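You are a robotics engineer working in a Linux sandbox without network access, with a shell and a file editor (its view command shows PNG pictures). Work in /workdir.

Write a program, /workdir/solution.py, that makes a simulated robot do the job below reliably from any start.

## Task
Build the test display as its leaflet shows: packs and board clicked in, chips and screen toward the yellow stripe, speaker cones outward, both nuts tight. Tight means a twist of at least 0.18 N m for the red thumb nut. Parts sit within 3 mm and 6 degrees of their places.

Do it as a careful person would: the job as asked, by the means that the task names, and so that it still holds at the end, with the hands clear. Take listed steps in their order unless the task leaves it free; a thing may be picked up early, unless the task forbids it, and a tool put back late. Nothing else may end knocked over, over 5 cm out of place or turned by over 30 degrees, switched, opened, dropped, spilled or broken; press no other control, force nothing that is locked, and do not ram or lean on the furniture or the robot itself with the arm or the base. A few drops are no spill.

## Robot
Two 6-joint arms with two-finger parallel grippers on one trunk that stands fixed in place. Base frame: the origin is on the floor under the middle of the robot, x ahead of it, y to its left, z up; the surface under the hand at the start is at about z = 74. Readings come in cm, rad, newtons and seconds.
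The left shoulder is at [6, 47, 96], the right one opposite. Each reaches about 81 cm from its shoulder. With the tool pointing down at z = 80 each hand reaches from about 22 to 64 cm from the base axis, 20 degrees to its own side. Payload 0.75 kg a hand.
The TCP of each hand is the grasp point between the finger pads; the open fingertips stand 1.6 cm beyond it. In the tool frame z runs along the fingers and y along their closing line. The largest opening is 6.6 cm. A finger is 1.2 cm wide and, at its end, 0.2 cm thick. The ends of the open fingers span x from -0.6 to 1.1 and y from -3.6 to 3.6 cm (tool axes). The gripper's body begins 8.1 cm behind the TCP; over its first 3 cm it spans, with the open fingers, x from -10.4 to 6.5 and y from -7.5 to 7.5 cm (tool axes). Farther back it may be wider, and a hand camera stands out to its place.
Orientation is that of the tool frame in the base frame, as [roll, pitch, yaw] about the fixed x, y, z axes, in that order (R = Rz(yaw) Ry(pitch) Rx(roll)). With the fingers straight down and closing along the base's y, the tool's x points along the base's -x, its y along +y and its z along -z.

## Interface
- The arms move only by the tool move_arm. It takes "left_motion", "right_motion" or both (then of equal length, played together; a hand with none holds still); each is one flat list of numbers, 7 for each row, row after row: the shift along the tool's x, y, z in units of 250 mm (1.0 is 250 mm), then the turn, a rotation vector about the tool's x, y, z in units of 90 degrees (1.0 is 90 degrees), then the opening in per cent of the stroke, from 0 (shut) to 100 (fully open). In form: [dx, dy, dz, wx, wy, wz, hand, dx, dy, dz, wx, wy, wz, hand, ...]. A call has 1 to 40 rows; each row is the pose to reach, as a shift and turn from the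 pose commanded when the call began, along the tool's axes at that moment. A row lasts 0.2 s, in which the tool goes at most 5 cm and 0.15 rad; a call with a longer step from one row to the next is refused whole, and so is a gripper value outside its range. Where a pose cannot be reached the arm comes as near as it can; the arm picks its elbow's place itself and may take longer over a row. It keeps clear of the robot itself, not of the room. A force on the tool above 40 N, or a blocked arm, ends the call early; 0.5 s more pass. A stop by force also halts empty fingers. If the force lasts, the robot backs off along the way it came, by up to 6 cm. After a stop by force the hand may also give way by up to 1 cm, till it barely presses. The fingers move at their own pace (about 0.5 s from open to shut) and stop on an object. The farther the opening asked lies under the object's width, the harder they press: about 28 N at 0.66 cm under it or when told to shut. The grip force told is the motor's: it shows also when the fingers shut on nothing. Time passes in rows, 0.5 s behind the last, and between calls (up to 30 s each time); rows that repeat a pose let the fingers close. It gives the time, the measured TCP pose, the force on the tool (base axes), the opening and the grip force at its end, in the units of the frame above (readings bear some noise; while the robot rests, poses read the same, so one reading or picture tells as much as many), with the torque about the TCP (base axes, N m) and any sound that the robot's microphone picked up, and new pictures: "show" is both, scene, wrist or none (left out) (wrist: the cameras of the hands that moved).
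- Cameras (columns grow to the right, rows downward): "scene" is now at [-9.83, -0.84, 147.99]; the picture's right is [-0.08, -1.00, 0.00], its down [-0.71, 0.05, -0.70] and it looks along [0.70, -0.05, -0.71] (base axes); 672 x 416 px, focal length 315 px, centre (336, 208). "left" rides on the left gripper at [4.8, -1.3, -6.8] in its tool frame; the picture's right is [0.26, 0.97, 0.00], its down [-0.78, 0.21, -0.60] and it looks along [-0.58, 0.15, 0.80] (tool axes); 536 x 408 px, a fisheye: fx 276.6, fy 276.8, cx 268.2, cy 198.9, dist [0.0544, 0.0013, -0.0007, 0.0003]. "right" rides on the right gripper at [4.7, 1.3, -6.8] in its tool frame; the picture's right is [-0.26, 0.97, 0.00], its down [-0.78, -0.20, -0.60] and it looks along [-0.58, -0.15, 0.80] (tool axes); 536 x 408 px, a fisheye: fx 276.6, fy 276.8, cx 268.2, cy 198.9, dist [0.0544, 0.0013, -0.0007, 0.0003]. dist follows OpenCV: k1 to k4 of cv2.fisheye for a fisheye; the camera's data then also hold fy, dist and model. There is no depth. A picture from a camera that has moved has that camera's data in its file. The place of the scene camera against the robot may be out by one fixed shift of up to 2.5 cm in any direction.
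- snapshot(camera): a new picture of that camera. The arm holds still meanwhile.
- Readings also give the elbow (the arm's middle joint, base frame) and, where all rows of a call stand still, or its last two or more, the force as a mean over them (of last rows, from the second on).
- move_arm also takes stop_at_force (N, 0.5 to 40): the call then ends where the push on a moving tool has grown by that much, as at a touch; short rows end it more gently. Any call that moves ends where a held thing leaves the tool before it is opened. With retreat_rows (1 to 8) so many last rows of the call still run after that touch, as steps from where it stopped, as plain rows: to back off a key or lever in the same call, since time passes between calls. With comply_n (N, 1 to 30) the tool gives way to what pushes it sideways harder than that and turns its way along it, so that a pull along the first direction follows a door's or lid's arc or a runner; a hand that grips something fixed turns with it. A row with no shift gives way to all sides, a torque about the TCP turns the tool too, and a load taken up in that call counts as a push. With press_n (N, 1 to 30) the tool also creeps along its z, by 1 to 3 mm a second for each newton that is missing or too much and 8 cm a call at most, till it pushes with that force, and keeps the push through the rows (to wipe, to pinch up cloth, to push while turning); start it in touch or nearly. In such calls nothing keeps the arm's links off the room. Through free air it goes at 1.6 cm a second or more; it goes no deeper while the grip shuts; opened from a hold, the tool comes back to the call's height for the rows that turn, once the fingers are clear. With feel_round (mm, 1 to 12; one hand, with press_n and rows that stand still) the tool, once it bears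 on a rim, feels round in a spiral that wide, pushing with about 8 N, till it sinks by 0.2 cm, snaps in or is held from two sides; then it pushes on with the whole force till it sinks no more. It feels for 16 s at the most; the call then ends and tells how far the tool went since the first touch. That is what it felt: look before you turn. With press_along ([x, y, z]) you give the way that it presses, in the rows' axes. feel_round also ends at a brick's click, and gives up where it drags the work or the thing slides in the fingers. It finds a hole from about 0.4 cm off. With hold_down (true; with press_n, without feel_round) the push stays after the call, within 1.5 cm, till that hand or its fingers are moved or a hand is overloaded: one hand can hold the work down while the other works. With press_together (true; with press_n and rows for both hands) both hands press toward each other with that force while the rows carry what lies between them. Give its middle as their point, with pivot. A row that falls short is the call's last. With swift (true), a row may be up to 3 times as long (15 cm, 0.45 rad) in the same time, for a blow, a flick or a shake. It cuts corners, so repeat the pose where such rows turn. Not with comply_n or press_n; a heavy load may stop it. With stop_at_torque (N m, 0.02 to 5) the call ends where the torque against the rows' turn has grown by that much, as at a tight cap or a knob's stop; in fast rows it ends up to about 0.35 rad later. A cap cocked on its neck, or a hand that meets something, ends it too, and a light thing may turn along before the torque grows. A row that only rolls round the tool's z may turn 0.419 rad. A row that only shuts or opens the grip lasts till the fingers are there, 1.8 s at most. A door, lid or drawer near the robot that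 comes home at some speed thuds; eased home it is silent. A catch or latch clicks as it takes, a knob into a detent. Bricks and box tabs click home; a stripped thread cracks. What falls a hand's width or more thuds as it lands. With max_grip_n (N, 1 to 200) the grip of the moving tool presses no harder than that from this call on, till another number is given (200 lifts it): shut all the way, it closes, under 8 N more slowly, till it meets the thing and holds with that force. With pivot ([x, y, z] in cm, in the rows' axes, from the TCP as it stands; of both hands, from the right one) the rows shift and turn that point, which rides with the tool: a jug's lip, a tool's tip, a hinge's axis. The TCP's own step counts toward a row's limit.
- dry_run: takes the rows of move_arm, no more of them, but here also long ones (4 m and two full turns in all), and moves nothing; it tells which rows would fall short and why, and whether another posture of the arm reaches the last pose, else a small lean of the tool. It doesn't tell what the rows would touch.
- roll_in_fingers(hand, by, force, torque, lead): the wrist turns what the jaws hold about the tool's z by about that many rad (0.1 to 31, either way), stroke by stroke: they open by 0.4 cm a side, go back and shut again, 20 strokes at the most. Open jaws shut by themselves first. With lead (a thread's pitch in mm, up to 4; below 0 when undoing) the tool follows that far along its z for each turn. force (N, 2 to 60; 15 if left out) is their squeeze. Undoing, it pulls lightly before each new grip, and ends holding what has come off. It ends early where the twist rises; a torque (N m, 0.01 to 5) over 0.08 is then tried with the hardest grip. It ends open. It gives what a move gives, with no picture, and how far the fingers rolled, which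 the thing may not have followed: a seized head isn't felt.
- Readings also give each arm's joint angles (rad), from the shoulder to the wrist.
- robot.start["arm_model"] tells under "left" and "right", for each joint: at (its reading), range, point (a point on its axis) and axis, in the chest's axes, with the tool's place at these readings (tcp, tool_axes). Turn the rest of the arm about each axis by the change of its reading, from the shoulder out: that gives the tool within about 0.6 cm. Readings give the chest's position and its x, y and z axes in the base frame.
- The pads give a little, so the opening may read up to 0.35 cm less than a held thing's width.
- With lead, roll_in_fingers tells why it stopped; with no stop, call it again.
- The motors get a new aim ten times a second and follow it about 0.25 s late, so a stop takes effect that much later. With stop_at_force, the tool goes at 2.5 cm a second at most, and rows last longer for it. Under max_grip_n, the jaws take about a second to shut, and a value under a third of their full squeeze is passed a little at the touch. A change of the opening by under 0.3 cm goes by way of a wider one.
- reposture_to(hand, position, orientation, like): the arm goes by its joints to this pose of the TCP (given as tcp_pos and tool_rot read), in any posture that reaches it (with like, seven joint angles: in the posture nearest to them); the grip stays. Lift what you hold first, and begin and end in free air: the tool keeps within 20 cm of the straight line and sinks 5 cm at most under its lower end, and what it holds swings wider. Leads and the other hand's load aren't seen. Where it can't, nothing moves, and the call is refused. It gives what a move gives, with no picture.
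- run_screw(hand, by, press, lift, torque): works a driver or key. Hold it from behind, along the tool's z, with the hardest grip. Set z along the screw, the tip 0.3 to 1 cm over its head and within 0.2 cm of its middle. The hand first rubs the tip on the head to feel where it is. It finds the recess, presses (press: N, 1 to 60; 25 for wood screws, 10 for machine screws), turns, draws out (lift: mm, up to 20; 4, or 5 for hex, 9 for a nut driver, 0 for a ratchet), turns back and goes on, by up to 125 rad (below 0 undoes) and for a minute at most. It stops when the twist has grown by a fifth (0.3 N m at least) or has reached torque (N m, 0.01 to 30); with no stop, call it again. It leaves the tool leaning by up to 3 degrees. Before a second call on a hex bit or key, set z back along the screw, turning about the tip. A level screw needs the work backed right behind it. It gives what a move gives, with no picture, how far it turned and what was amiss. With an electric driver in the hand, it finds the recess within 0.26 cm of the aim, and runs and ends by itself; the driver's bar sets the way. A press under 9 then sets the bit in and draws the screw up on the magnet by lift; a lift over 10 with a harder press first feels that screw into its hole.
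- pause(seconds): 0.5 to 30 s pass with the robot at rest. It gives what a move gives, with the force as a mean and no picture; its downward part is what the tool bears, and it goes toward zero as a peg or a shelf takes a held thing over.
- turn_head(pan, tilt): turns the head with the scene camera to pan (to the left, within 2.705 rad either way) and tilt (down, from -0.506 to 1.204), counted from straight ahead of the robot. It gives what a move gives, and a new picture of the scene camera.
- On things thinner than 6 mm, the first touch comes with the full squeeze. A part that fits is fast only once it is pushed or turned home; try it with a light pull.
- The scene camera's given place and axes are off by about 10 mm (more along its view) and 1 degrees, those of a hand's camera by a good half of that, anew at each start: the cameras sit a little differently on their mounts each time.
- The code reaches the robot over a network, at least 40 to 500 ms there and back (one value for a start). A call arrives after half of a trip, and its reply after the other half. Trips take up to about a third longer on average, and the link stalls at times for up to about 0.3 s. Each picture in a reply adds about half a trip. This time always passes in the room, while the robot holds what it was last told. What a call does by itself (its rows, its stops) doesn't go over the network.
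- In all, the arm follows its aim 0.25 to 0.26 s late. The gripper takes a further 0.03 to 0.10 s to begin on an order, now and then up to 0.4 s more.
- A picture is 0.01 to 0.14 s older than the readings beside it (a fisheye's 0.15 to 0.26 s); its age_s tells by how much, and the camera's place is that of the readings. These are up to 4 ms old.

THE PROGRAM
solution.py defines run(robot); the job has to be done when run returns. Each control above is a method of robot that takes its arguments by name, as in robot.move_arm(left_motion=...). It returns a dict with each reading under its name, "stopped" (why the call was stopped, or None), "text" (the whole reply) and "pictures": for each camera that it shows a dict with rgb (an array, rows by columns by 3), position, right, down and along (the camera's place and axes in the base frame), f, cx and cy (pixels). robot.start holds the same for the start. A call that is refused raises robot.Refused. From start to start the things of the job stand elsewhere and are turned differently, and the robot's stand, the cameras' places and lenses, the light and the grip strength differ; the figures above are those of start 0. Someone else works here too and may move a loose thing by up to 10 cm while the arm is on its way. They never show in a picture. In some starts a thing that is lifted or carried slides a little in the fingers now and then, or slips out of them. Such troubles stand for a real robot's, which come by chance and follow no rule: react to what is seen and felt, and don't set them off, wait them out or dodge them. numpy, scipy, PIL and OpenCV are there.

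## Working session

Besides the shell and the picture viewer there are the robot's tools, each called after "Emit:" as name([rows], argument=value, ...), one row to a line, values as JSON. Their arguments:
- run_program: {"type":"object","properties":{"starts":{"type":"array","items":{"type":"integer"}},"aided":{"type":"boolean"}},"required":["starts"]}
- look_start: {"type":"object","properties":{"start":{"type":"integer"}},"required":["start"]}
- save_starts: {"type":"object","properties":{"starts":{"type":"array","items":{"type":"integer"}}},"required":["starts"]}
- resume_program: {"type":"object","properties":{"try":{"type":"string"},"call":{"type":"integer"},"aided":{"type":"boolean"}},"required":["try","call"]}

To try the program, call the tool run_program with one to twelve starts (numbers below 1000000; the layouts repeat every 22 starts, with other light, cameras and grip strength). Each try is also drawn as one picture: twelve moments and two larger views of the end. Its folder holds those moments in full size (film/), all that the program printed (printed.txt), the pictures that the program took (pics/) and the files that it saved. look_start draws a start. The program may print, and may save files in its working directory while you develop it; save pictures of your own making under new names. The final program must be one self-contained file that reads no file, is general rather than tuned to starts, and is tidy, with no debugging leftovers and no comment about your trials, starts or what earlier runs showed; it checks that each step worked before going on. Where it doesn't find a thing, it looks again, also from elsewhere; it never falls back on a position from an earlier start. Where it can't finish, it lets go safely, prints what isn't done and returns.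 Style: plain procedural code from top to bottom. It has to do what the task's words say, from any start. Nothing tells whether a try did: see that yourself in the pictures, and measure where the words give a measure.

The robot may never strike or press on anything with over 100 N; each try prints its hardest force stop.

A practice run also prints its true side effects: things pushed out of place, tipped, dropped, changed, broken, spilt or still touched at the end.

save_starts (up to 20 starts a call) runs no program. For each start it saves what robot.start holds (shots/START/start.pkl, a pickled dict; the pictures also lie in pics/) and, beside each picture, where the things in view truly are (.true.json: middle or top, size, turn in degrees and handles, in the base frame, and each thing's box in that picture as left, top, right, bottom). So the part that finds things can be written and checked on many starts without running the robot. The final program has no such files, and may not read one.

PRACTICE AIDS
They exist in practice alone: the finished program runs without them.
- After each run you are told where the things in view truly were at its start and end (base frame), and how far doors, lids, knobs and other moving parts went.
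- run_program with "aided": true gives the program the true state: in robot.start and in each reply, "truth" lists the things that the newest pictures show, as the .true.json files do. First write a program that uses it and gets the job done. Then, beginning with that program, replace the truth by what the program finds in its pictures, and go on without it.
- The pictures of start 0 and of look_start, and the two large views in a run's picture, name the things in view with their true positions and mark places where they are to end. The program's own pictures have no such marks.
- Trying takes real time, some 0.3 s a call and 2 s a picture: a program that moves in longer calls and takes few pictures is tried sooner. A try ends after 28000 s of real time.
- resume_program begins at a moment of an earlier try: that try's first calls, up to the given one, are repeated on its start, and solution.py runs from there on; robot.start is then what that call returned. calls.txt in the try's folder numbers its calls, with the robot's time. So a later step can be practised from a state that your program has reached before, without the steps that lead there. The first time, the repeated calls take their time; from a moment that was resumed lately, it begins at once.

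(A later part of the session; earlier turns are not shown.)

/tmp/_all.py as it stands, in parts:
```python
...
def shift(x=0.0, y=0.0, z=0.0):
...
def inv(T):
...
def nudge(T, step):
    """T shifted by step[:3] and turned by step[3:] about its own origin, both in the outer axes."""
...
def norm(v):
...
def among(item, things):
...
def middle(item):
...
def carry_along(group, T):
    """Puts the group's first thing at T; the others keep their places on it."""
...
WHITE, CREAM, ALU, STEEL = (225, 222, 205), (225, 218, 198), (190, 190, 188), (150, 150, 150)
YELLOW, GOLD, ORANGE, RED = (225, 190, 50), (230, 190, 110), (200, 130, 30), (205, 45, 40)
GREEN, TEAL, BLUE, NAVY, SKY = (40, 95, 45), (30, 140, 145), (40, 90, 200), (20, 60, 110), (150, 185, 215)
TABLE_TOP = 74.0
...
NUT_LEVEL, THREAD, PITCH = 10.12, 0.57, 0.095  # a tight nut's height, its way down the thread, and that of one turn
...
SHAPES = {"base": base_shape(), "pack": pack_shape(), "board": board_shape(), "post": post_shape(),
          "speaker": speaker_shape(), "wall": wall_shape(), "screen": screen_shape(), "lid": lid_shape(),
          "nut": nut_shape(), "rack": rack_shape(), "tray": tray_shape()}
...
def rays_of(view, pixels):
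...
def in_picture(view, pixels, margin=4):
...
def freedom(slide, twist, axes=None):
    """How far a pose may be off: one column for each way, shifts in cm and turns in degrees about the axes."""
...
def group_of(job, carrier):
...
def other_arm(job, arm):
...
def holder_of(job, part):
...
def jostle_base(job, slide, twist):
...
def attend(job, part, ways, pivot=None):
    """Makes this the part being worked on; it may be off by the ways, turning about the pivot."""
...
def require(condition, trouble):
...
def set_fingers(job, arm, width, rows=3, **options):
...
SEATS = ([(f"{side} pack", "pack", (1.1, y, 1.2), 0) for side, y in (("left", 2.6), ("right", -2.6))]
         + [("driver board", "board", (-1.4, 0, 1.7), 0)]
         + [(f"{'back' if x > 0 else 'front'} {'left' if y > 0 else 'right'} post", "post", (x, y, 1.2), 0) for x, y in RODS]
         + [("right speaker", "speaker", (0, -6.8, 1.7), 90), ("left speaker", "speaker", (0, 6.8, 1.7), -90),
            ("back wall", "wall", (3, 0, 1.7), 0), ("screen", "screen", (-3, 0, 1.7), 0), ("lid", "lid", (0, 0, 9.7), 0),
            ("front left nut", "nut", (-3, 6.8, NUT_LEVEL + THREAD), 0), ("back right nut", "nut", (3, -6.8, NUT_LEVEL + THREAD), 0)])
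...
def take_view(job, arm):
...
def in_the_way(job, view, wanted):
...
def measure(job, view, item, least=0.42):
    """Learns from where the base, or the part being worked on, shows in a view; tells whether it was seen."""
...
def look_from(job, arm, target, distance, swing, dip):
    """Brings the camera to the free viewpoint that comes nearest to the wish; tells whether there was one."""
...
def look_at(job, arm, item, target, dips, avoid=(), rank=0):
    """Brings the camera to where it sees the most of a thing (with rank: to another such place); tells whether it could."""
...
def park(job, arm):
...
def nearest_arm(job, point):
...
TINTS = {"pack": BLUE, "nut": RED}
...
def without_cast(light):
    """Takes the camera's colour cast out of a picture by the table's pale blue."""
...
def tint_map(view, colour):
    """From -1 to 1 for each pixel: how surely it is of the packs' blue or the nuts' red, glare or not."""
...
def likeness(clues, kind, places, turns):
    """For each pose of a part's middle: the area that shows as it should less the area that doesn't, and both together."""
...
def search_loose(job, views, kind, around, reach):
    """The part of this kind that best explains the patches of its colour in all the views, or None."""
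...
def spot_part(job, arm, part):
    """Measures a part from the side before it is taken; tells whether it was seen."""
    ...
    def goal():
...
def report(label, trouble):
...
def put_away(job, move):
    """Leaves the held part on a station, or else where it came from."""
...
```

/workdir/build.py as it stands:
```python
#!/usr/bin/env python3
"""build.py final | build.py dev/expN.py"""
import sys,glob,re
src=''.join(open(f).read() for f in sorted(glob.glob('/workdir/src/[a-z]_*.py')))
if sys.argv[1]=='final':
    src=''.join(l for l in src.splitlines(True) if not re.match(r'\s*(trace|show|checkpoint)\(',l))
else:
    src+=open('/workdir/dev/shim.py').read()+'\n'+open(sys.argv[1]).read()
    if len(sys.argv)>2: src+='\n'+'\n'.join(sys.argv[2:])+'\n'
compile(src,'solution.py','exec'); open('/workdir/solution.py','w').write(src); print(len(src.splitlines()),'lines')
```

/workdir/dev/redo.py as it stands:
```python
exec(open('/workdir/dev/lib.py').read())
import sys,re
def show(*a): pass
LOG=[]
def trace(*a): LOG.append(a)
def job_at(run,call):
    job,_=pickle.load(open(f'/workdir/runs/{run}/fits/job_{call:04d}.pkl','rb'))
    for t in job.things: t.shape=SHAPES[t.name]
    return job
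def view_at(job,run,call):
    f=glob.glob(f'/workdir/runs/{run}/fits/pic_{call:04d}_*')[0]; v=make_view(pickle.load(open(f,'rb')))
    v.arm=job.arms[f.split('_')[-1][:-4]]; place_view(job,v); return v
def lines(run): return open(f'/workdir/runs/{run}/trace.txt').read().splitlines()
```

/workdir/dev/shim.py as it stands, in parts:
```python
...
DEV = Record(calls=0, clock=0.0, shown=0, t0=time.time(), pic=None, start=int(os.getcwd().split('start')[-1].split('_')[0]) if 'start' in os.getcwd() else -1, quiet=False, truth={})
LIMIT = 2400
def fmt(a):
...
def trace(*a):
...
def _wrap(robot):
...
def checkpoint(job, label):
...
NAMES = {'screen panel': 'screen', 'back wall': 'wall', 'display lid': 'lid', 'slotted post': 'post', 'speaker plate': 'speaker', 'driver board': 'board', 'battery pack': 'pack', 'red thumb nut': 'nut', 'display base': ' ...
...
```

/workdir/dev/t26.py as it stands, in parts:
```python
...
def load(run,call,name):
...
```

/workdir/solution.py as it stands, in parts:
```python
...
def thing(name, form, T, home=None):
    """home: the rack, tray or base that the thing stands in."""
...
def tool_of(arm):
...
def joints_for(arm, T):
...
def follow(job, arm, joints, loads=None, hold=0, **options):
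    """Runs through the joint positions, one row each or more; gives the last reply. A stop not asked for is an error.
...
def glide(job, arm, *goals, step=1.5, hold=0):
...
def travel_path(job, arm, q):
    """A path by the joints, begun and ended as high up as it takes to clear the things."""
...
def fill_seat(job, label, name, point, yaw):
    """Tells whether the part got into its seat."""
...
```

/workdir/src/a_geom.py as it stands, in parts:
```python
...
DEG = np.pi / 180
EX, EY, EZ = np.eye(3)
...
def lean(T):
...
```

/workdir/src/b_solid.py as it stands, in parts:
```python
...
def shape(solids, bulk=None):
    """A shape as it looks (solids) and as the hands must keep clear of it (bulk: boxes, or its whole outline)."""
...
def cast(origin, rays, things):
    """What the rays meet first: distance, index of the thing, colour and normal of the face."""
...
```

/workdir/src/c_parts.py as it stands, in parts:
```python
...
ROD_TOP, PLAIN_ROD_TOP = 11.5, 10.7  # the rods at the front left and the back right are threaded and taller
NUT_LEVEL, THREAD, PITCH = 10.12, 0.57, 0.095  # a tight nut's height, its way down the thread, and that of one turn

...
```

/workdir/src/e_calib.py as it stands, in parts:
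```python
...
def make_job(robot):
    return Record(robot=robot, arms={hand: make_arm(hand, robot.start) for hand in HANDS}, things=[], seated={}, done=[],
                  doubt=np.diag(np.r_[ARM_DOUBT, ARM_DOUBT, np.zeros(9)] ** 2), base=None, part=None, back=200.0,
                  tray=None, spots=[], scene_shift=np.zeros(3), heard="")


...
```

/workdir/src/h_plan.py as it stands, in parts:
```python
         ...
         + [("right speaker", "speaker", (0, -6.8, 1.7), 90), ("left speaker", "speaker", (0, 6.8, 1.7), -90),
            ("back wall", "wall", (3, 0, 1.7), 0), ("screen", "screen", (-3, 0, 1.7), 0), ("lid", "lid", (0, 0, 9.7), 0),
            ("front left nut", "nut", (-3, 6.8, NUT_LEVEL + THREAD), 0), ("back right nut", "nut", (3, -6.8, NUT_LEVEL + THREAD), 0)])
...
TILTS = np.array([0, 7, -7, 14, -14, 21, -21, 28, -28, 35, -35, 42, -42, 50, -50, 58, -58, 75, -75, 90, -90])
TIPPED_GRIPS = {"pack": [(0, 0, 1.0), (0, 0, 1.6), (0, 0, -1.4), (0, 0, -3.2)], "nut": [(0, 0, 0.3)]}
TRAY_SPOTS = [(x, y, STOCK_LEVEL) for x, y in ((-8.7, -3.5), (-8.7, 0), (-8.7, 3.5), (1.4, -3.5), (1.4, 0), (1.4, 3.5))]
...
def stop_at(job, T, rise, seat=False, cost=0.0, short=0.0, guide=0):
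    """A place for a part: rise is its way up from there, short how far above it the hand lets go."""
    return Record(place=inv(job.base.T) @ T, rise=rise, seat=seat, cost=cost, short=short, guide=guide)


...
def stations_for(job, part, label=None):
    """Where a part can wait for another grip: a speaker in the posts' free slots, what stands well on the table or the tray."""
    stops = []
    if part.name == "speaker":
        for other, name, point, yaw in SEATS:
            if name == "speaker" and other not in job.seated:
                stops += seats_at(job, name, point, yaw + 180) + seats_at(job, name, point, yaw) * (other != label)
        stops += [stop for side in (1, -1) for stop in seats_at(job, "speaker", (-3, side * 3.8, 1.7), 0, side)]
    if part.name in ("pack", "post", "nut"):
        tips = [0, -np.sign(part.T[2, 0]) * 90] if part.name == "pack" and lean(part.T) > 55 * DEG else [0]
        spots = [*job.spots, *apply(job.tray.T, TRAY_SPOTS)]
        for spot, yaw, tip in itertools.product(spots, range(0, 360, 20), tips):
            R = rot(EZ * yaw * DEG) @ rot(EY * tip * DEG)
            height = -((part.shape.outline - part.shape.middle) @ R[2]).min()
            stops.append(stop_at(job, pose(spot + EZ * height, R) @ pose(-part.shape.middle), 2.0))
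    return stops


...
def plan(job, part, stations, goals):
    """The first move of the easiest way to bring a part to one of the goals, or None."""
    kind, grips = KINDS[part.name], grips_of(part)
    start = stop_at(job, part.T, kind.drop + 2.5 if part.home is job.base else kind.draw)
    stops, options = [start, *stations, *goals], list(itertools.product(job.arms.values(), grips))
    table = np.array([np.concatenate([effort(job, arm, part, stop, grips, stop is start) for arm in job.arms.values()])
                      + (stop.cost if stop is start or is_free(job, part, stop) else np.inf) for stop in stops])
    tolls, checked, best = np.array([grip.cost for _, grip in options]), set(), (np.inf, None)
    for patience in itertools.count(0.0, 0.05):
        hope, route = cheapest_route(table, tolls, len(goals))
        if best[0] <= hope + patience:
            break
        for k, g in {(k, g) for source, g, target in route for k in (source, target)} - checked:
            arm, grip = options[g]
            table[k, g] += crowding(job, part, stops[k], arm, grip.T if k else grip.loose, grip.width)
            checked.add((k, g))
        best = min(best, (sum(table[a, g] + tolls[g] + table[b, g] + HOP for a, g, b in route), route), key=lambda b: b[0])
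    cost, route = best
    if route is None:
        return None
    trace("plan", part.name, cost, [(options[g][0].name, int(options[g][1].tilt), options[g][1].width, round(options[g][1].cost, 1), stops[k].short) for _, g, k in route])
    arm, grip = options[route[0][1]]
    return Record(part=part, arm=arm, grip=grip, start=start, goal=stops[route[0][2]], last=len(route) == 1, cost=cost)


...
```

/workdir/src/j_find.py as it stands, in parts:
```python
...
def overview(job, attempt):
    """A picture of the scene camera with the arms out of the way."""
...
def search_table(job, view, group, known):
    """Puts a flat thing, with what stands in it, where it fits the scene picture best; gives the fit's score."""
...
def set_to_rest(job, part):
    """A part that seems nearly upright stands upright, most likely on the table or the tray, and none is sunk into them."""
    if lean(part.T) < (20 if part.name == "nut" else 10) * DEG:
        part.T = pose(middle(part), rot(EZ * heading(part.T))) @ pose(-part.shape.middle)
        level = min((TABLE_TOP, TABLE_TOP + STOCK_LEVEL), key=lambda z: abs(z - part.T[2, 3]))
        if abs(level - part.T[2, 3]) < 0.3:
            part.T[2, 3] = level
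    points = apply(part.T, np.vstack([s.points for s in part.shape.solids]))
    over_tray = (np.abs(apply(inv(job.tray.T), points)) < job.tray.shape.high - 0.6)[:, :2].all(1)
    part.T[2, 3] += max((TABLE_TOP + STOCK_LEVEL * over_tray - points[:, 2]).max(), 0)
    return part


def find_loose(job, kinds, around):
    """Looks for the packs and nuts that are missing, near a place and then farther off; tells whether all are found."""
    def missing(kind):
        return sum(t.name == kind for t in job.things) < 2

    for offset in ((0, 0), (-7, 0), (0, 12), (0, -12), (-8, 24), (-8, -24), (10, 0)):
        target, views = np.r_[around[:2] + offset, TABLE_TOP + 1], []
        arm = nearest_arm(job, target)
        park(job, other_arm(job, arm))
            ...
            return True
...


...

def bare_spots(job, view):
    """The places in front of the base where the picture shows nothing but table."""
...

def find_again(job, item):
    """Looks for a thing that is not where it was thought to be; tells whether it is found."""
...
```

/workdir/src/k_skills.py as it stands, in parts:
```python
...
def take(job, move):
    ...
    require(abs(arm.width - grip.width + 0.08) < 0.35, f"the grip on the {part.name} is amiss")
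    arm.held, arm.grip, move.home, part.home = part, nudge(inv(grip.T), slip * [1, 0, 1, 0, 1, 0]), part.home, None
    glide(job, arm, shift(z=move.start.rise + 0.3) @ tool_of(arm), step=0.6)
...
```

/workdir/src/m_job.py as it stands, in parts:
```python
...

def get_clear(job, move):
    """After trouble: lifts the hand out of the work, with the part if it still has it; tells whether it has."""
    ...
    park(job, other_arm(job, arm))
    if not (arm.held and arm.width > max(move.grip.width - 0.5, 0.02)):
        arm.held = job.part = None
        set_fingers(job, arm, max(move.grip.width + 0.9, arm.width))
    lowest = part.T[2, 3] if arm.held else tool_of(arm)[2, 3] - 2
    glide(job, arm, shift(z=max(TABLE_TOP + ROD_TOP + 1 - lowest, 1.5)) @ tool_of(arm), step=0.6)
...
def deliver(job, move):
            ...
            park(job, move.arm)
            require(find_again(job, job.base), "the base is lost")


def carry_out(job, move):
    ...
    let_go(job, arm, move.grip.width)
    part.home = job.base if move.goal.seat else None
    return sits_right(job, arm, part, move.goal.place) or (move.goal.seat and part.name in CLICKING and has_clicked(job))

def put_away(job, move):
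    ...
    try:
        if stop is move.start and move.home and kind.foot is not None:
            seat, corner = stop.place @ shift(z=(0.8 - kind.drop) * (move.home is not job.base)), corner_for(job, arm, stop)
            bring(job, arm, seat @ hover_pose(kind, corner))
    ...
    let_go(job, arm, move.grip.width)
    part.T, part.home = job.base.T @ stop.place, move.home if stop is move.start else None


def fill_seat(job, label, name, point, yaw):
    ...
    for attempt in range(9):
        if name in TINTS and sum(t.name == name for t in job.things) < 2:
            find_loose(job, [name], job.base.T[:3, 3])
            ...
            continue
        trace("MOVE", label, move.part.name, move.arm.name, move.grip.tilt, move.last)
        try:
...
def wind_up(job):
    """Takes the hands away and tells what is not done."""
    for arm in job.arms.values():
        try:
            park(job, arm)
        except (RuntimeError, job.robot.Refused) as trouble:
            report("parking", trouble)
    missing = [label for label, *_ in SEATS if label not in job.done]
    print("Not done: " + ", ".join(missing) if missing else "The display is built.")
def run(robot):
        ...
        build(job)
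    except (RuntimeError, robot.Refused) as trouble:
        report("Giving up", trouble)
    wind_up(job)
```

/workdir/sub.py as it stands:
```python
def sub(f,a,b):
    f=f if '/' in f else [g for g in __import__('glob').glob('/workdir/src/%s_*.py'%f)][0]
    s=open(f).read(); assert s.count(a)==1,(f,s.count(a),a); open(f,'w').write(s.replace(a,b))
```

```bash
cd /workdir
cat dev/t40.py; cat src/b_solid.py | sed -n 60,121p; cat > dev/t42.py <<'E'
exec(open('/workdir/dev/redo.py').read())
import collections
S=collections.defaultdict(list)
for d in sorted(glob.glob('runs/01[78]_start*'))[::2]:
    run=d[5:]; L=lines(run)
    calls=[int(l.split()[0]) for l in L if ' measure post ' in l][:1]+[int(l.split()[0]) for l in L if ' measure lid ' in l][:2]+[int(l.split()[0]) for l in L if ' measure tray ' in l][:1]
    for c in calls:
        job=job_at(run,c); v=view_at(job,run,c); h,w=v.rgb.shape[:2]
        px=np.stack(np.meshgrid(np.arange(2,w,3.),np.arange(2,h,3.)),-1).reshape(-1,2); px=px[in_picture(v,px)]
        th=in_the_way(job,v,[]); dist,own,col,nrm=cast(v.T[:3,3],rays_of(v,px),th)
        light=without_cast(v.light); val=light[px[:,1].astype(int),px[:,0].astype(int)]/np.percentile(light,85)
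        P=v.T[:3,3]+rays_of(v,px)*np.minimum(dist,500)[:,None]
        for k,t in enumerate(th):
            m=(own==k)&(dist<45)&(P[:,0]<job.back-3)&(P[:,0]>job.base.T[0,3]-12)&(P[:,1]>job.base.T[1,3]-26)
            if t.name in('post','lid','tray','table','base','rack') and m.sum()>20: S[t.name].append((run,val[m]))
for n,v in S.items():
    a=np.vstack([x[1] for x in v])+0.005; r,g,b=a.T; q=lambda x:np.percentile(x,[5,20,50,80,95]).round(2)
    print(n,len(a),'b/r',q(np.log(b/r)),'g',q(g),'g/r',q(np.log(g/r)),'yel',q((np.minimum(r,g)-b)/(np.maximum(r,g)+.03)))
    if n in('post','tray'): print('   ',[round(float(np.median(np.log(x[1][:,2]/x[1][:,0]+1e-3))),2) for x in v][::4 if n=='post' else 1])
E
python3 dev/t42.py
```

```text
exec(open('/workdir/dev/redo.py').read())
for d in sorted(glob.glob('runs/01[37]_start*')) if len(sys.argv)<2 else ['runs/'+a for a in sys.argv[1:]]:
    run=d[5:]; L=lines(run)
    n=int([l for l in L if ' loose ' in l][0].split()[0])
    views=[view_at(job_at(run,c),run,c) for c in range(n-6,n+1,2) if glob.glob(f'{d}/fits/pic_{c:04d}*')]
    job=job_at(run,n); out=[]
    for kind in ('pack','nut'):
        for k in range(3):
            del LOG[:]; part=search_loose(job,views,kind,np.r_[middle(job.tray)[:2],75],18)
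            out.append('%.2f/%d'%LOG[-1][2:4]+('' if part else 'x') if LOG else '-')
            if not part: break
            job.things.append(part); out[-1]+='(%.1f %d)'%(middle(part)[2],lean(part.T)/DEG)
    print(run,len(views),*out,flush=True)
    edges = np.vstack([s.edges for s in solids])
    return np.vstack([np.linspace(e[:3], e[3:6], int(norm(e[3:6] - e[:3]) / spacing) + 2) for e in edges])


def shape(solids, bulk=None):
    """A shape as it looks (solids) and as the hands must keep clear of it (bulk: boxes, or its whole outline)."""
    points = np.vstack([s.points for s in solids])
    low, high = points.min(0), points.max(0)
    bulk = np.array([np.c_[low, high]] if bulk is None else bulk, float)
    return Record(solids=solids, low=low, high=high, middle=(low + high) / 2, radius=norm(high - low) / 2,
                  edges=np.vstack([s.edges for s in solids]), bulk=bulk,
                  outline=edge_points([box(*b, (0, 0, 0)) for b in bulk], 0.4))


def thing(name, form, T, home=None):
    """home: the rack, tray or base that the thing stands in."""
    return Record(name=name, shape=form, T=T, home=home)


def among(item, things):
    return any(item is other for other in things)


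def middle(item):
    return apply(item.T, item.shape.middle)


def carry_along(group, T):
    """Puts the group's first thing at T; the others keep their places on it."""
    move = T @ inv(group[0].T)
    for item in group:
        item.T = move @ item.T


def cast(origin, rays, things):
    """What the rays meet first: distance, index of the thing, colour and normal of the face."""
    nearness, owner = np.zeros(len(rays)), np.full(len(rays), -1)
    colour, normal = np.zeros((len(rays), 3)), np.zeros((len(rays), 3))
    for index, item in enumerate(things):
        R, form = item.T[:3, :3], item.shape
        eye, local = (origin - item.T[:3, 3]) @ R, rays @ R
        local[np.abs(local) < 1e-9] = 1e-9
        low, high = (form.low - 1e-3 - eye) / local, (form.high + 1e-3 - eye) / local
        far = np.maximum(low, high).min(1)
        chosen = np.flatnonzero((np.minimum(low, high).max(1) < far) & (far > 0))
        if not len(chosen):
            continue
        local = local[chosen].T
        for s in form.solids:
            height = s.planes[:, :3] @ eye + s.planes[:, 3]
            front = height > 0
            if not front.any():
                continue
            closeness = (s.planes[:, :3] / -np.where(np.abs(height) < 1e-9, -1e-9, height)[:, None]) @ local
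            entry = closeness[front].min(0)
            hit = np.flatnonzero(entry > np.maximum(closeness[~front].max(0, initial=0), nearness[chosen]))
            if len(hit):
                at = chosen[hit]
                nearness[at], owner[at], colour[at] = entry[hit], index, s.colour
                normal[at] = s.planes[front, :3][closeness[front][:, hit].argmin(0)] @ R.T
    return 1 / np.maximum(nearness, 1e-4), owner, colour, normal

base 30572 b/r [-0.41 -0.01  0.06  0.14  0.67] g [0.02 0.12 0.46 0.8  0.99] g/r [-0.13 -0.02  0.01  0.07  0.4 ] yel [-0.43 -0.12 -0.06 -0.01  0.18]
tray 72608 b/r [-0.47 -0.34 -0.22  0.03  0.44] g [0.21 0.66 1.01 1.11 1.24] g/r [-0.15 -0.11 -0.06  0.04  0.22] yel [-0.42 -0.07  0.13  0.18  0.21]
    [-0.22, -0.12, -0.09, -0.24, 0.04, 0.01, 0.02, 0.08, 0.09, 0.24, 0.12, -0.37, -0.24, -0.08, -0.38, -0.11, -0.22, -0.21, -0.26, -0.34, -0.13, -0.41, -0.26, -0.28, -0.06, -0.14, -0.19, 0.07, -0.18, -0.27, 0.32, -0.33, -0.27, -0.26, -0.3, -0.18, -0.23, -0.2, -0.24, -0.29, -0.28, -0.16, -0.3]
post 33070 b/r [-0.62 -0.33 -0.07  0.27  0.65] g [0.04 0.17 0.47 0.78 1.  ] g/r [-0.15 -0.08 -0.01  0.17  0.37] yel [-0.56 -0.23  0.03  0.18  0.25]
    [-0.23, -0.27, -0.15, -0.09, -0.21, 0.02, -0.34, -0.11, 0.13, -0.22, -0.33, -0.31, -0.26, 1.13, -0.04, -0.09, -0.04, -0.25, -0.19, -0.24, -0.14, 0.24, -0.22, 0.2, -0.15, 0.36, -0.29, -0.28, -1.02, -0.06, 0.08, -3.8, -0.05, -0.05, -0.19, -0.24]
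lid 34900 b/r [-4.42 -3.43 -1.74 -1.1  -0.68] g [0.25 0.54 0.84 0.93 1.01] g/r [-0.49 -0.41 -0.31 -0.17  0.08] yel [0.36 0.46 0.54 0.6  0.67]
table 100003 b/r [0.12 0.59 0.65 0.69 0.79] g [0.13 0.35 0.7  0.88 1.  ] g/r [0.1  0.33 0.36 0.39 0.48] yel [-0.67 -0.64 -0.6  -0.53 -0.11]
rack 13815 b/r [-0.65 -0.4  -0.31 -0.17  0.28] g [0.18 0.53 0.94 1.05 1.15] g/r [-0.2  -0.13 -0.1  -0.04  0.1 ] yel [-0.27  0.11  0.17  0.2   0.24]
```

```bash
cd /workdir && cp -r src src_bak_0720 && head -30 src/a_geom.py && python3 - <<'E'
from sub import sub
sub('j', '''TINTS = {"pack": BLUE, "nut": RED}
''', '''TINTS = {"pack": BLUE, "nut": RED, "lid": YELLOW, "post": ALU}
''')
sub('j', '''    """From -1 to 1 for each pixel: how surely it is of the packs' blue or the nuts' red, glare or not."""
    r, g, b = np.moveaxis(without_cast(view.light), 2, 0)
    if colour == BLUE:
        return np.clip((np.minimum(b - 2.1 * g + 1.1 * r, b - r) / (b + 0.02) - 0.21) / 0.08, -1, 1)
    return np.clip((np.minimum(r - 3 * g + 2 * b, r - b) / (r + 0.03) - 0.3) / 0.2, -1, 1)
''', '''    """From -1 to 1 for each pixel: how surely it is of one of the TINTS, glare or not."""
    r, g, b = np.moveaxis(without_cast(view.light), 2, 0)
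    leads = {BLUE: (np.minimum(b - 2.1 * g + 1.1 * r, b - r) / (b + 0.02) - 0.21) / 0.08,
             RED: (np.minimum(r - 3 * g + 2 * b, r - b) / (r + 0.03) - 0.3) / 0.2,
             YELLOW: ((np.minimum(r, g) - b) / (np.maximum(r, g) + 0.03) - 0.32) / 0.08,
             ALU: np.minimum(0.55 - np.abs(np.log((b + 0.01) / (r + 0.01)) + 0.12), 0.87 - g / np.percentile(g, 85)) / 0.12}
    return np.clip(leads[colour], -1, 1)
''')
sub('j', '''    depth, taken = (cv2.resize(np.float32(a).reshape(height // 2, -1), (width, height), interpolation=cv2.INTER_NEAREST)
                    for a in (depth * in_picture(view, pixels, 1), (known == colour).all(1)))
''', '''    alike = np.ptp(known, axis=1) < 22 if colour == ALU else (known == colour).all(1)
    depth, taken = (cv2.resize(np.float32(a).reshape(height // 2, -1), (width, height), interpolation=cv2.INTER_NEAREST)
                    for a in (depth * in_picture(view, pixels, 1), alike))
''')
sub('j', '''def likeness(clues, kind, places, turns):''', '''def likeness(clues, kind, places, turns, level):''')
sub('j', '''    low = points[..., 2].min(1) - TABLE_TOP
    return score - whole * (np.maximum(-low, 0) + np.maximum(low - 1.3, 0)) * 0.3, whole''', '''    low = points[..., 2].min(1) - level
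    return score - whole * (np.maximum(-low, 0) + np.maximum(low - 1.5, 0)) * 0.3, whole''')
sub('j', '''range(0, 91, 15)] + [EX''', '''range(0, 16 if kind == "lid" else 91, 15)] + [EX''')
sub('j', '''def search_loose(job, views, kind, around, reach):
    """The part of this kind that best explains the patches of its colour in all the views, or None."""''', '''def search_loose(job, views, kind, around, level):
    """The part of this kind, lying at about this level, that best explains the patches of its colour in all the views, or None."""''')
sub('j', '''    steps = np.arange(-reach, reach, 0.5)
    spots = np.array(list(itertools.product(steps + around[0], steps + around[1], TABLE_TOP + np.arange(0.8, 4.5, 0.6))))''', '''    steps = np.arange(-18, 18, 0.5)
    spots = np.array(list(itertools.product(steps + around[0], steps + around[1], level + np.arange(0.8, 4.5, 0.6))))''')
sub('j', "places[:, 2] += TABLE_TOP + 0.5", "places[:, 2] += level + 0.5")
sub('j', "likeness(clues, kind, p, R)[0]", "likeness(clues, kind, p, R, level)[0]")
sub('j', "scores, whole = likeness(clues, kind, places, turns)", "scores, whole = likeness(clues, kind, places, turns, level)")
E
cat > dev/t43.py <<'E'
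exec(open('/workdir/dev/redo.py').read())
# lid after the slip in 48
run='018_start48'
for calls in ((521,523,525),(529,531),(539,541,543)):
    views=[view_at(job_at(run,c),run,c) for c in calls]; job=job_at(run,calls[-1]); job.things=[t for t in job.things if t.name!='lid']; job.part=None
    t0=time.time(); part=search_loose(job,views,'lid',np.array([58,8,75.]),74.0); print(calls,LOG[-1],'%.1fs'%(time.time()-t0),flush=True)
# upright posts
for d in sorted(glob.glob('runs/018_start*'))[:6]:
    run=d[5:]; L=lines(run)
    n=int([l for l in L if ' loose ' in l][0].split()[0])
    views=[view_at(job_at(run,c),run,c) for c in range(n-6,n+1,2) if glob.glob(f'{d}/fits/pic_{c:04d}*')]
    c=int([l for l in L if 'CHECKPOINT surveyed' in l][0].split()[0]); job,_=pickle.load(open(f'{d}/state_{c:04d}.pkl','rb'))
    for t in job.things: t.shape=SHAPES[t.name]
    al=job.things; out=[]
    for p in [t for t in al if t.name=='post'][::3]+[None]:
        job.things=[t for t in al if t is not p]; del LOG[:]
        part=search_loose(job,views,'post',np.r_[middle(job.tray)[:2],75],74.0)
        out.append('%.2f/%d'%LOG[-1][2:4]+('' if part else 'x') if LOG else '-')
        if part and p: out[-1]+=str((middle(part)-middle(p)).round(1))+' %d'%(lean(part.T)/DEG)
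    print(run,*out,flush=True)
E
python3 dev/t43.py
```

```text
"""Builds the test display: packs, board, posts, speaker plates, back wall, screen, lid, nuts."""
import functools
import itertools
from types import SimpleNamespace as Record

import cv2
import numpy as np
from scipy.spatial import ConvexHull
from scipy.spatial.transform import Rotation

# ----------------------------------------------------------------------------------------------
# Poses: 4 x 4 matrices, lengths in cm, angles in rad
# ----------------------------------------------------------------------------------------------
DEG = np.pi / 180
EX, EY, EZ = np.eye(3)


def rot(vector):
    return cv2.Rodrigues(np.asarray(vector, float).reshape(3))[0]


def rotvec(R):
    return Rotation.from_matrix(R[:3, :3]).as_rotvec()


def pose(p=(0, 0, 0), R=None):
    T = np.eye(4)
    T[:3, 3] = p
    if R is not None:
        T[:3, :3] = R
(521, 523, 525) ('loose', 'lid', np.float64(0.9952089211102044), np.float64(385.49752587962683), array([60.49,  9.04, 76.18]), 8.149955724480488, -161.24279928341448) 1.7s
(529, 531) ('loose', 'lid', np.float64(0.9528301086104001), np.float64(140.5949500202844), array([61.08,  9.33, 76.13]), 6.877007282857975, -153.46148909092415) 1.2s
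(539, 541, 543) ('loose', 'lid', np.float64(0.956995436642838), np.float64(175.78273542322887), array([60.61,  9.31, 75.75]), 5.0002211208397425, 21.665207498076636) 1.7s
018_start24 0.97/67[  7.5 -23.2  -3.5] 95 0.97/67[  1.1 -16.6  -3.5] 85 0.98/66
018_start41 0.98/71[  6.1 -22.3  -3.2] 98 0.97/72[  3.  -15.3  -3.2] 98 0.97/72
018_start43 1.00/68[ 14.4 -21.8  -2.2] 113 1.00/68[  7.4 -14.5  -1.8] 62 1.00/68
018_start44 0.92/52[ 11.9 -18.3  -1. ] 46 0.92/52[  7.2 -10.7  -0.9] 43 0.92/52
018_start45 0.90/58[ 10.5 -23.2  -0.9] 60 0.90/58[  5.6 -17.   -1.8] 60 0.89/58
018_start47 0.98/47[  8.5 -21.2  -3.4] 94 0.97/48[  2.9 -14.5  -3.8] 90 0.98/47
```

```bash
cd /workdir && cat > dev/t44.py <<'E'
exec(open('/workdir/dev/redo.py').read())
ims=[]
for d in sorted(glob.glob('runs/018_start*'))[:2]:
    run=d[5:]; L=lines(run)
    n=int([l for l in L if ' loose ' in l][0].split()[0])
    views=[view_at(job_at(run,c),run,c) for c in range(n-6,n+1,2) if glob.glob(f'{d}/fits/pic_{c:04d}*')]
    ims.append(np.hstack([cv2.rotate(v.rgb[...,::-1].astype(np.uint8),cv2.ROTATE_180) for v in views]))
    ims.append(np.hstack([cv2.rotate(np.dstack([(tint_map(v,ALU)*127+128).astype(np.uint8)]*3),cv2.ROTATE_180) for v in views]))
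cv2.imwrite('v/m.png',cv2.resize(np.vstack(ims),None,fx=.7,fy=.7,interpolation=cv2.INTER_AREA))
E
python3 dev/t44.py
```

```text
(no output)
```

View /workdir/v/m.png

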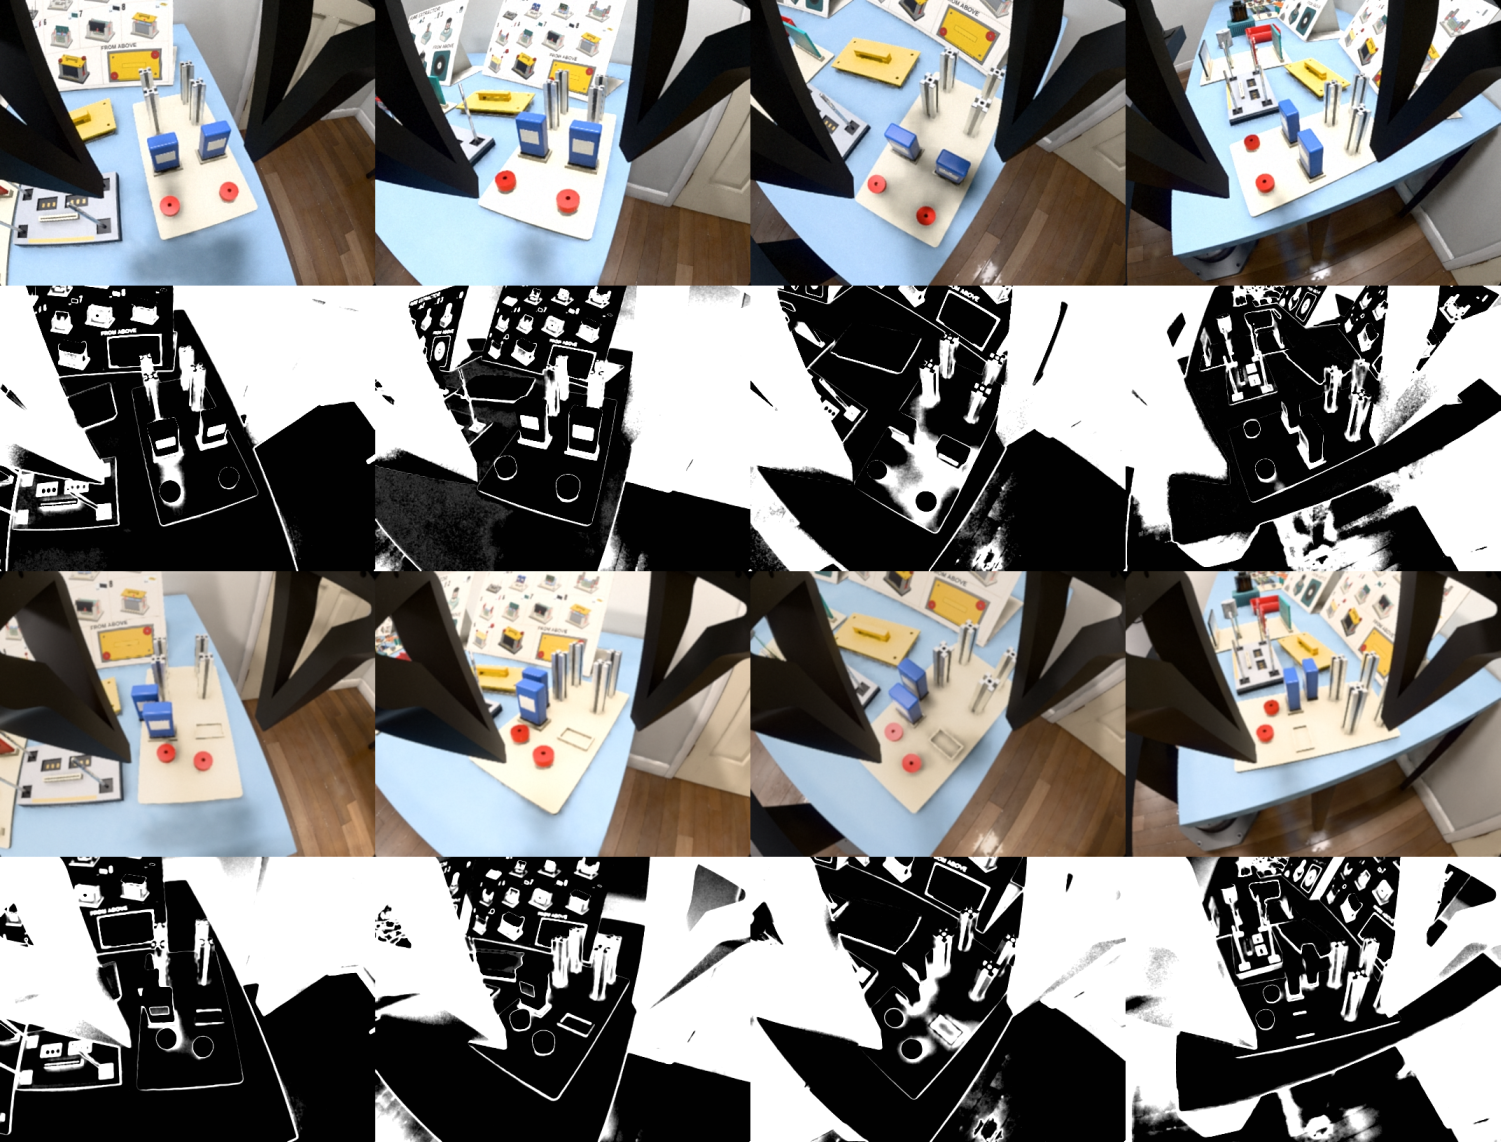

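```bash
cd /workdir && python3 - <<'E'
from sub import sub
sub('j', '''    leads = {BLUE:''', '''    grey = np.minimum(0.55 - np.abs(np.log((b + 0.01) / (r + 0.01)) + 0.12), 0.87 - g / np.percentile(g, 85)) / 0.12
    leads = {BLUE:''')
sub('j', '''             ALU: np.minimum(0.55 - np.abs(np.log((b + 0.01) / (r + 0.01)) + 0.12), 0.87 - g / np.percentile(g, 85)) / 0.12}''',
 '''             ALU: np.minimum(grey, -cv2.dilate(cv2.erode(grey, np.ones((33, 33))), np.ones((45, 45))))}''')
E
sed -i 's/\[:6\]:$/:/' dev/t43.py; python3 dev/t43.py | tail -n 11
```

```text
018_start24 0.39/64[0.2 0.4 0. ] 0 0.57/43[1.1 0.1 0.2] 18 -0.03/25x
018_start41 0.57/67[0.2 0.5 0. ] 0 0.39/37[1.5 0.3 0. ] 0 0.21/35x
018_start43 0.64/64[0.1 1.  0.2] 10 0.05/36x 0.05/36x
018_start44 0.07/28x 0.08/26x 0.06/28x
018_start45 0.44/67[0.2 0.5 0. ] 0 0.38/51[0.1 0.6 0. ] 0 0.00/27x
018_start47 0.42/65[0.4 0.7 0. ] 0 0.53/32[1.5 0.2 0. ] 0 0.12/30x
018_start48 0.51/45[0.5 0.7 0. ] 0 0.42/26x 0.31/34
018_start49 0.35/63[-0.2  0.2  0. ] 0 0.47/44[1.  0.5 0. ] 0 0.14/44x
018_start57 0.31/67[0.2 0.4 0. ] 0 0.50/29x 0.26/7x
018_start58 0.37/63[-0.1  0.1  0. ] 0 0.43/41[ 0.6 -0.3  0. ] 0 0.08/31x
018_start60 0.41/59[0.3 0.6 0. ] 0 0.42/31[0.8 0.5 0. ] 0 0.00/48x
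```

```bash
cd /workdir && python3 - <<'E'
from sub import sub
s=open('src/j_find.py').read()
a=s.index('def find_loose('); b=s.index('def bare_spots(')
s=s[:a]+'''def is_missing(job, kind):
    return sum(t.name == kind for t in job.things) < sum(name == kind for _, name, *_ in SEATS)


def confirm(job, arm, part):
    """Measures the edges of a part from two sides; tells whether it is really there."""
    attend(job, part, freedom(0.6, 6), middle(part))
    seen = [look_at(job, arm, part, middle(part), (45, 60), rank=rank) and measure(job, take_view(job, arm), part) for rank in (0, 2)]
    job.part = None
    return any(seen) and bool(set_to_rest(job, part))


def find_loose(job, kinds, around):
    """Looks for missing parts by their colour, near a place and then farther off; tells whether all are found."""
    levels = [TABLE_TOP] + [TABLE_TOP + POST_TOP] * ("screen" in job.seated)
    for offset in ((0, 0), (-7, 0), (0, 12), (0, -12), (-8, 24), (-8, -24), (10, 0)):
        target, views = np.r_[around[:2] + offset, TABLE_TOP + 1], []
        arm = nearest_arm(job, target)
        park(job, other_arm(job, arm))
        for distance, swing, dip in ((31, -45, 55), (29, -10, 40), (29, 0, 72), (31, 35, 50)):
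            if look_from(job, arm, target, distance, swing, dip):
                views.append(take_view(job, arm))
        for kind, level in itertools.product(kinds, levels):
            while is_missing(job, kind) and len(views) > 1 and (part := search_loose(job, views, kind, target, level)):
                job.things.append(part)
                if kind in ("lid", "post") and not confirm(job, arm, part):
                    job.things.pop()
                    break
        if not any(is_missing(job, kind) for kind in kinds):
            return True
    return False


def inspect(job, item, slide, twist):
    """Measures a flat thing, with what stands in it, from near by; tells whether it was seen."""
    arm = nearest_arm(job, middle(item))
    park(job, other_arm(job, arm))
    if item is job.base:
        jostle_base(job, slide, twist)
    else:
        attend(job, item, freedom([slide, slide, 0.05], [0.2, 0.2, twist]))
    return any(look_from(job, arm, middle(item), 31, swing, dip) and measure(job, take_view(job, arm), item, 0.35)
               for swing, dip in ((0, 55), (-35, 45), (30, 65)))


'''+s[b:]
a=s.index('def find_again(')
s=s[:a]+'''def find_carrier(job, carrier):
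    """Looks for the base, the rack or the tray where it was, and then all over the table; tells whether it is found."""
    if inspect(job, carrier, 0.8, 6.0):
        return True
    group = group_of(job, carrier)
    for attempt in range(3):
        view, before = overview(job, attempt), carrier.T
        others = [t for t in job.things if not among(t, group) and t.name not in ("pack", "nut") and not holder_of(job, t)]
        if search_table(job, view, group, others) > 0.3 and inspect(job, carrier, 0.9, 3.0):
            return True
        carry_along(group, before)
    return False


def find_again(job, part):
    """Looks for what a part stands in, and for a loose part also by its colour."""
    trace("FIND AGAIN", part.name)
    if part.home and find_carrier(job, part.home) and part.name == "post" and spot_part(job, nearest_arm(job, middle(part)), part):
        return
    if part.name in TINTS:
        job.things, job.part = [t for t in job.things if t is not part], None
        if not find_loose(job, [part.name], middle(part)):
            job.things.append(part)
'''
open('src/j_find.py','w').write(s)
sub('j', '''(20 if part.name == "nut" else 10) * DEG''', '''{"nut": 20, "lid": 2}.get(part.name, 10) * DEG''')
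sub('c', '''NUT_LEVEL, THREAD''', '''POST_TOP = 9.7
NUT_LEVEL, THREAD''')
sub('h', '("lid", "lid", (0, 0, 9.7), 0)', '("lid", "lid", (0, 0, POST_TOP), 0)')
sub('h', '''"nut": [(0, 0, 0.3)]}''', '''"nut": [(0, 0, 0.3)],
                "post": [(0, 0, 1.0), (0, 0, -2.0)]}''')
sub('h', '''if part.name == "pack" and lean(part.T) > 55 * DEG else [0]''', '''if part.name != "nut" and lean(part.T) > 55 * DEG else [0]''')
sub('m', '''require(find_again(job, job.base), "the base is lost")''', '''require(find_carrier(job, job.base), "the base is lost")''')
sub('m', '''            find_again(job, job.base)
''', '''            find_carrier(job, job.base)
''')
sub('m', '''if name in TINTS and sum(t.name == name for t in job.things) < 2:''', '''if is_missing(job, name):''')
sub('m', '''    if not (arm.held and arm.width > max(move.grip.width - 0.5, 0.02)):
        arm.held = job.part = None
        set_fingers(job, arm, max(move.grip.width + 0.9, arm.width))
''', '''    if arm.held and arm.width < max(move.grip.width - 0.5, 0.02):
        arm.held = job.part = None
        for stop in (move.start, move.goal):
            if norm((job.base.T @ stop.place - part.T)[:2, 3]) < 2:
                rest_at(job, part, stop)
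    if not arm.held:
        set_fingers(job, arm, max(move.grip.width + 0.9, arm.width))
''')
sub('m', '''def get_clear(job, move):''', '''def rest_at(job, part, stop):
    part.T, part.home = job.base.T @ stop.place, stop.home


def get_clear(job, move):''')
sub('m', '''    part.home = job.base if move.goal.seat else None
''', '''    part.home = move.goal.home
''')
sub('m', '''        if stop is move.start and move.home and kind.foot is not None:
            seat, corner = stop.place @ shift(z=(0.8 - kind.drop) * (move.home is not job.base))''', '''        if stop.home and kind.foot is not None:
            seat, corner = stop.place @ shift(z=(0.8 - kind.drop) * (stop.home is not job.base))''')
sub('m', '''    part.T, part.home = job.base.T @ stop.place, move.home if stop is move.start else None
''', '''    rest_at(job, part, stop)
''')
sub('k', '''arm.held, arm.grip, move.home, part.home = part, nudge(inv(grip.T), slip * [1, 0, 1, 0, 1, 0]), part.home, None''',
 '''arm.held, arm.grip, part.home = part, nudge(inv(grip.T), slip * [1, 0, 1, 0, 1, 0]), None''')
sub('h', '''    return Record(place=inv(job.base.T) @ T, rise=rise, seat=seat, cost=cost, short=short, guide=guide)''',
'''    return Record(place=inv(job.base.T) @ T, rise=rise, seat=seat, home=job.base if seat else None, cost=cost, short=short, guide=guide)''')
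sub('h', '''    stops, options = [start, *stations, *goals]''', '''    start.home = part.home
    stops, options = [start, *stations, *goals]''')
sub('m', '''        trace("MOVE", label''', '''        job.move = move
        trace("MOVE", label''')
sub('m', '''    """Takes the hands away and tells what is not done."""
    for arm in job.arms.values():
        try:
            park(job, arm)
        except (RuntimeError, job.robot.Refused) as trouble:
            report("parking", trouble)
''', '''    """Puts down what is still held, takes the hands away and tells what is not done."""
    for arm in sorted(job.arms.values(), key=lambda arm: not arm.held):
        try:
            if arm.held and get_clear(job, job.move):
                put_away(job, job.move)
            park(job, arm)
        except (RuntimeError, job.robot.Refused) as trouble:
            report(f"{arm.name} hand", trouble)
''')
sub('m', '''    except (RuntimeError, robot.Refused) as trouble:
        report("Giving up", trouble)''', '''    except (RuntimeError, ValueError, robot.Refused) as trouble:
        report("Giving up", trouble)''')
sub('e', "base=None, part=None, back=200.0,\n                  tray=None,", "base=None, part=None, move=None,\n                  back=200.0, tray=None,")
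E
grep -n "move.home" src/*.py; for d in runs/018_start*; do echo $d $(awk '/ twist /{if($4==1) printf "| "; printf "%s ", $5} /CHECKPOINT .* nut/{printf "# "}' $d/trace.txt | sed -E 's/\| ([^|#]* )?([^ |#]+ [^ |#]+ [^ |#]+ )/| ..\2/g'); done
```

```text
runs/018_start24 | ..0.34 0.29 0.33 # | ..0.15 0.20 0.22 #
runs/018_start41 | ..0.29 0.28 0.39 # | ..0.31 0.23 0.46 #
runs/018_start43 | ..0.20 0.27 0.38 # | ..0.24 0.12 0.47 #
runs/018_start44 | ..0.16 0.13 0.12 # | ..0.05 0.35 0.35 #
runs/018_start45 | ..0.35 0.36 0.40 # | ..0.25 0.35 0.40 #
runs/018_start47 | ..0.26 0.28 0.41 # | ..0.32 0.35 0.38 #
runs/018_start48
runs/018_start49 | ..0.35 0.37 0.40 # | ..0.27 0.35 0.38 #
runs/018_start57 | ..0.08 0.37 0.45 # | ..0.26 0.32 0.41 #
runs/018_start58 | ..0.33 0.35 0.41 # | ..0.28 0.31 0.38 #
runs/018_start60 | ..0.37 0.33 0.39 # | ..0.24 0.31 0.48 #
```

```bash
cd /workdir && for d in runs/018_start{24,44,57}; do echo $d; awk '/ SCREW /{printf "\n%s:", $0} / stroke /{printf " s%s/%s", $4,substr($5,1,1)} / twist /{if($4==1) printf "\n    "; printf "%s(%s) ", $5,$6}' $d/trace.txt; echo; done
```

```text
runs/018_start24

466 1099s SCREW left 76 0.00: s4.81/F s9.62/F s14.43/F s19.24/F s24.05/F s28.86/F s33.67/F s38.48/F s39.00/T
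    0.10(2.48) 0.14(2.51) 0.16(2.51) 0.08(2.48) 0.07(2.48) 0.10(2.45) 0.01(2.39) -0.01(2.36) 0.10(2.33) 0.21(2.33) 0.26(2.33) 0.29(2.33) 0.31(2.33) 0.34(2.33) 0.34(2.33) 0.29(2.39) 0.33(2.42) 
564 1404s SCREW right 76 0.00: s4.81/F s9.62/F s14.43/F s19.24/F s24.05/F s28.86/F s33.67/F s38.35/T
    0.18(2.33) 0.20(2.33) 0.28(2.33) 0.29(2.33) 0.30(2.33) 0.30(2.36) 0.24(2.42) 0.23(2.45) 0.27(2.45) 0.18(2.48) -0.01(2.45) 0.27(2.45) 0.06(2.36) 0.11(2.33) 0.15(2.29) 0.20(2.29) 0.22(2.29) 
runs/018_start44

470 950s SCREW left 76 0.00: s4.81/F s9.62/F s14.43/F s19.24/F s24.05/F s28.86/F s33.67/F s38.48/F s38.98/T
    -0.04(2.44) -0.08(2.37) 0.02(2.33) 0.14(2.33) 0.19(2.33) 0.26(2.33) 0.33(2.33) 0.31(2.34) 0.33(2.35) 0.30(2.38) 0.35(2.42) 0.29(2.44) 0.22(2.46) 0.09(2.43) 0.16(2.37) 0.13(2.33) 0.12(2.29) 
601 1310s SCREW left 76 0.00: s4.81/F s9.62/F s14.43/F s19.24/F s24.05/F s28.86/F s33.67/F s38.48/F s38.98/T
    0.12(2.50) 0.09(2.50) 0.08(2.49) -0.04(2.43) -0.03(2.37) 0.02(2.34) 0.13(2.33) 0.18(2.33) 0.15(2.33) 0.25(2.33) 0.22(2.33) 0.26(2.34) 0.22(2.35) 0.23(2.38) 0.05(2.35) 0.35(2.35) 0.35(2.35) 
runs/018_start57

460 995s SCREW left 76 0.00: s4.81/F s9.62/F s14.43/F s19.24/F s24.05/F s28.86/F s33.67/F s38.48/F s39.00/T
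    0.17(2.45) 0.29(2.45) 0.30(2.45) 0.24(2.45) 0.32(2.45) 0.32(2.45) 0.32(2.48) 0.30(2.48) 0.23(2.48) 0.20(2.48) 0.10(2.45) 0.01(2.41) -0.12(2.35) 0.08(2.31) 0.37(2.31) 0.45(2.31) 
562 1297s SCREW right 76 0.00: s4.81/F s9.62/F s14.43/F s19.24/F s24.05/F s28.86/F s33.67/F s38.48/F s38.98/T
    0.21(2.48) 0.25(2.48) 0.23(2.48) 0.26(2.48) 0.16(2.48) 0.18(2.45) 0.10(2.41) -0.02(2.35) 0.04(2.31) 0.21(2.31) 0.33(2.31) 0.26(2.31) 0.32(2.31) 0.41(2.31) 
```

```bash
cd /workdir && cat > dev/exp7.py <<'E'
# practice of the recovery: parts are let fall on purpose
_run=run; _bring=bring; _hover=hover
PLAN={0:{'post':['lift',None,'hover'],'lid':['hover'],'nut':['hover']}, 2:{'post':['mid',None,'lift'],'lid':['lift'],'nut':['lift',None,'hover']},
      4:{'post':['hover',None,'mid'],'lid':['up'],'nut':['mid']}, 31:{'post':['up',None,'hover'],'lid':['mid'],'nut':['hover']},
      16:{'post':['mid',None,'up'],'lid':['hover'],'nut':['up']}, 18:{'post':['hover','hover','lift'],'lid':['mid'],'nut':['hover']}}.get(DEV.start,{})
def drop(job,arm,phase):
    trace('DROP',arm.held.name,phase,middle(arm.held))
    set_fingers(job,arm,arm.width+1.0,4); set_fingers(job,arm,0,4); raise RuntimeError('left the tool')
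FRESH={'n':0}
def bring(job,arm,place,rank=0):
    L=PLAN.get(arm.held.name,[]); ph=None
    if not rank and L and arm.held.__dict__.get('born',True):
        ph=L.pop(0)
    if ph=='lift': drop(job,arm,ph)
    if ph=='up': glide(job,arm,shift(.4,.3,3)@tool_of(arm)); drop(job,arm,ph)
    if ph=='mid':
        P=travel_path(job,arm,joints_for(arm,shift(z=1.6)@job.base.T@place@inv(arm.grip))); follow(job,arm,P[:len(P)*2//5]); drop(job,arm,ph)
    _bring(job,arm,place,rank)
    if ph=='hover': glide(job,arm,shift(.3,.4,-1)@tool_of(arm)); drop(job,arm,ph)
_search=search_loose
def search_loose(job,views,kind,around,level):
    part=_search(job,views,kind,around,level)
    if job.seated or job.move:
        trace('TRUTH',[(np.round(x['centre'],1).tolist(),round(x['yaw']),round(x['tilt'])) for x in DEV.truth if NAMES.get(x['name'])==kind] if isinstance(DEV.truth,list) else str(DEV.truth)[:300])
    if part: part.born=not job.move
    return part
def build(job):
    job.seated['screen']=thing('x',SHAPES['nut'],np.eye(4))
    for label,name,point,yaw in SEATS:
        if name in('post','lid') or label=='front left nut':
            ok=fill_seat(job,label,name,point,yaw); checkpoint(job,label+' '+str(ok)); print(label,ok)
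            if not ok and name=='lid': return
def run(robot):
    robot=_wrap(robot)
    try: _run(robot)
    except Exception:
        import traceback; trace(traceback.format_exc()); print(traceback.format_exc()[-600:])
    print(DEV.calls, round(DEV.clock))
E
sed -i 's/^LIMIT = 2400/LIMIT = 2600/' dev/shim.py; python3 build.py dev/exp7.py "LIMIT=1500"; python3 -m pyflakes solution.py 2>/dev/null | head; timeout 300 python3 dev/fake.py 9 | tail -n 3
```

```text
2214 lines
9 12 calls 240 pics 78 sim 716 cpu 9 {'hand': (1.99, 'post', ['travel', 'look_at', 'spot_part'], ((np.float64(1.99), 'base'), 'right', array([33.86,  0.46, 88.9 ]), (2, 14))), 'part': (1.81, 'board', ['travel', 'bring', 'put_in'], None)} []
```

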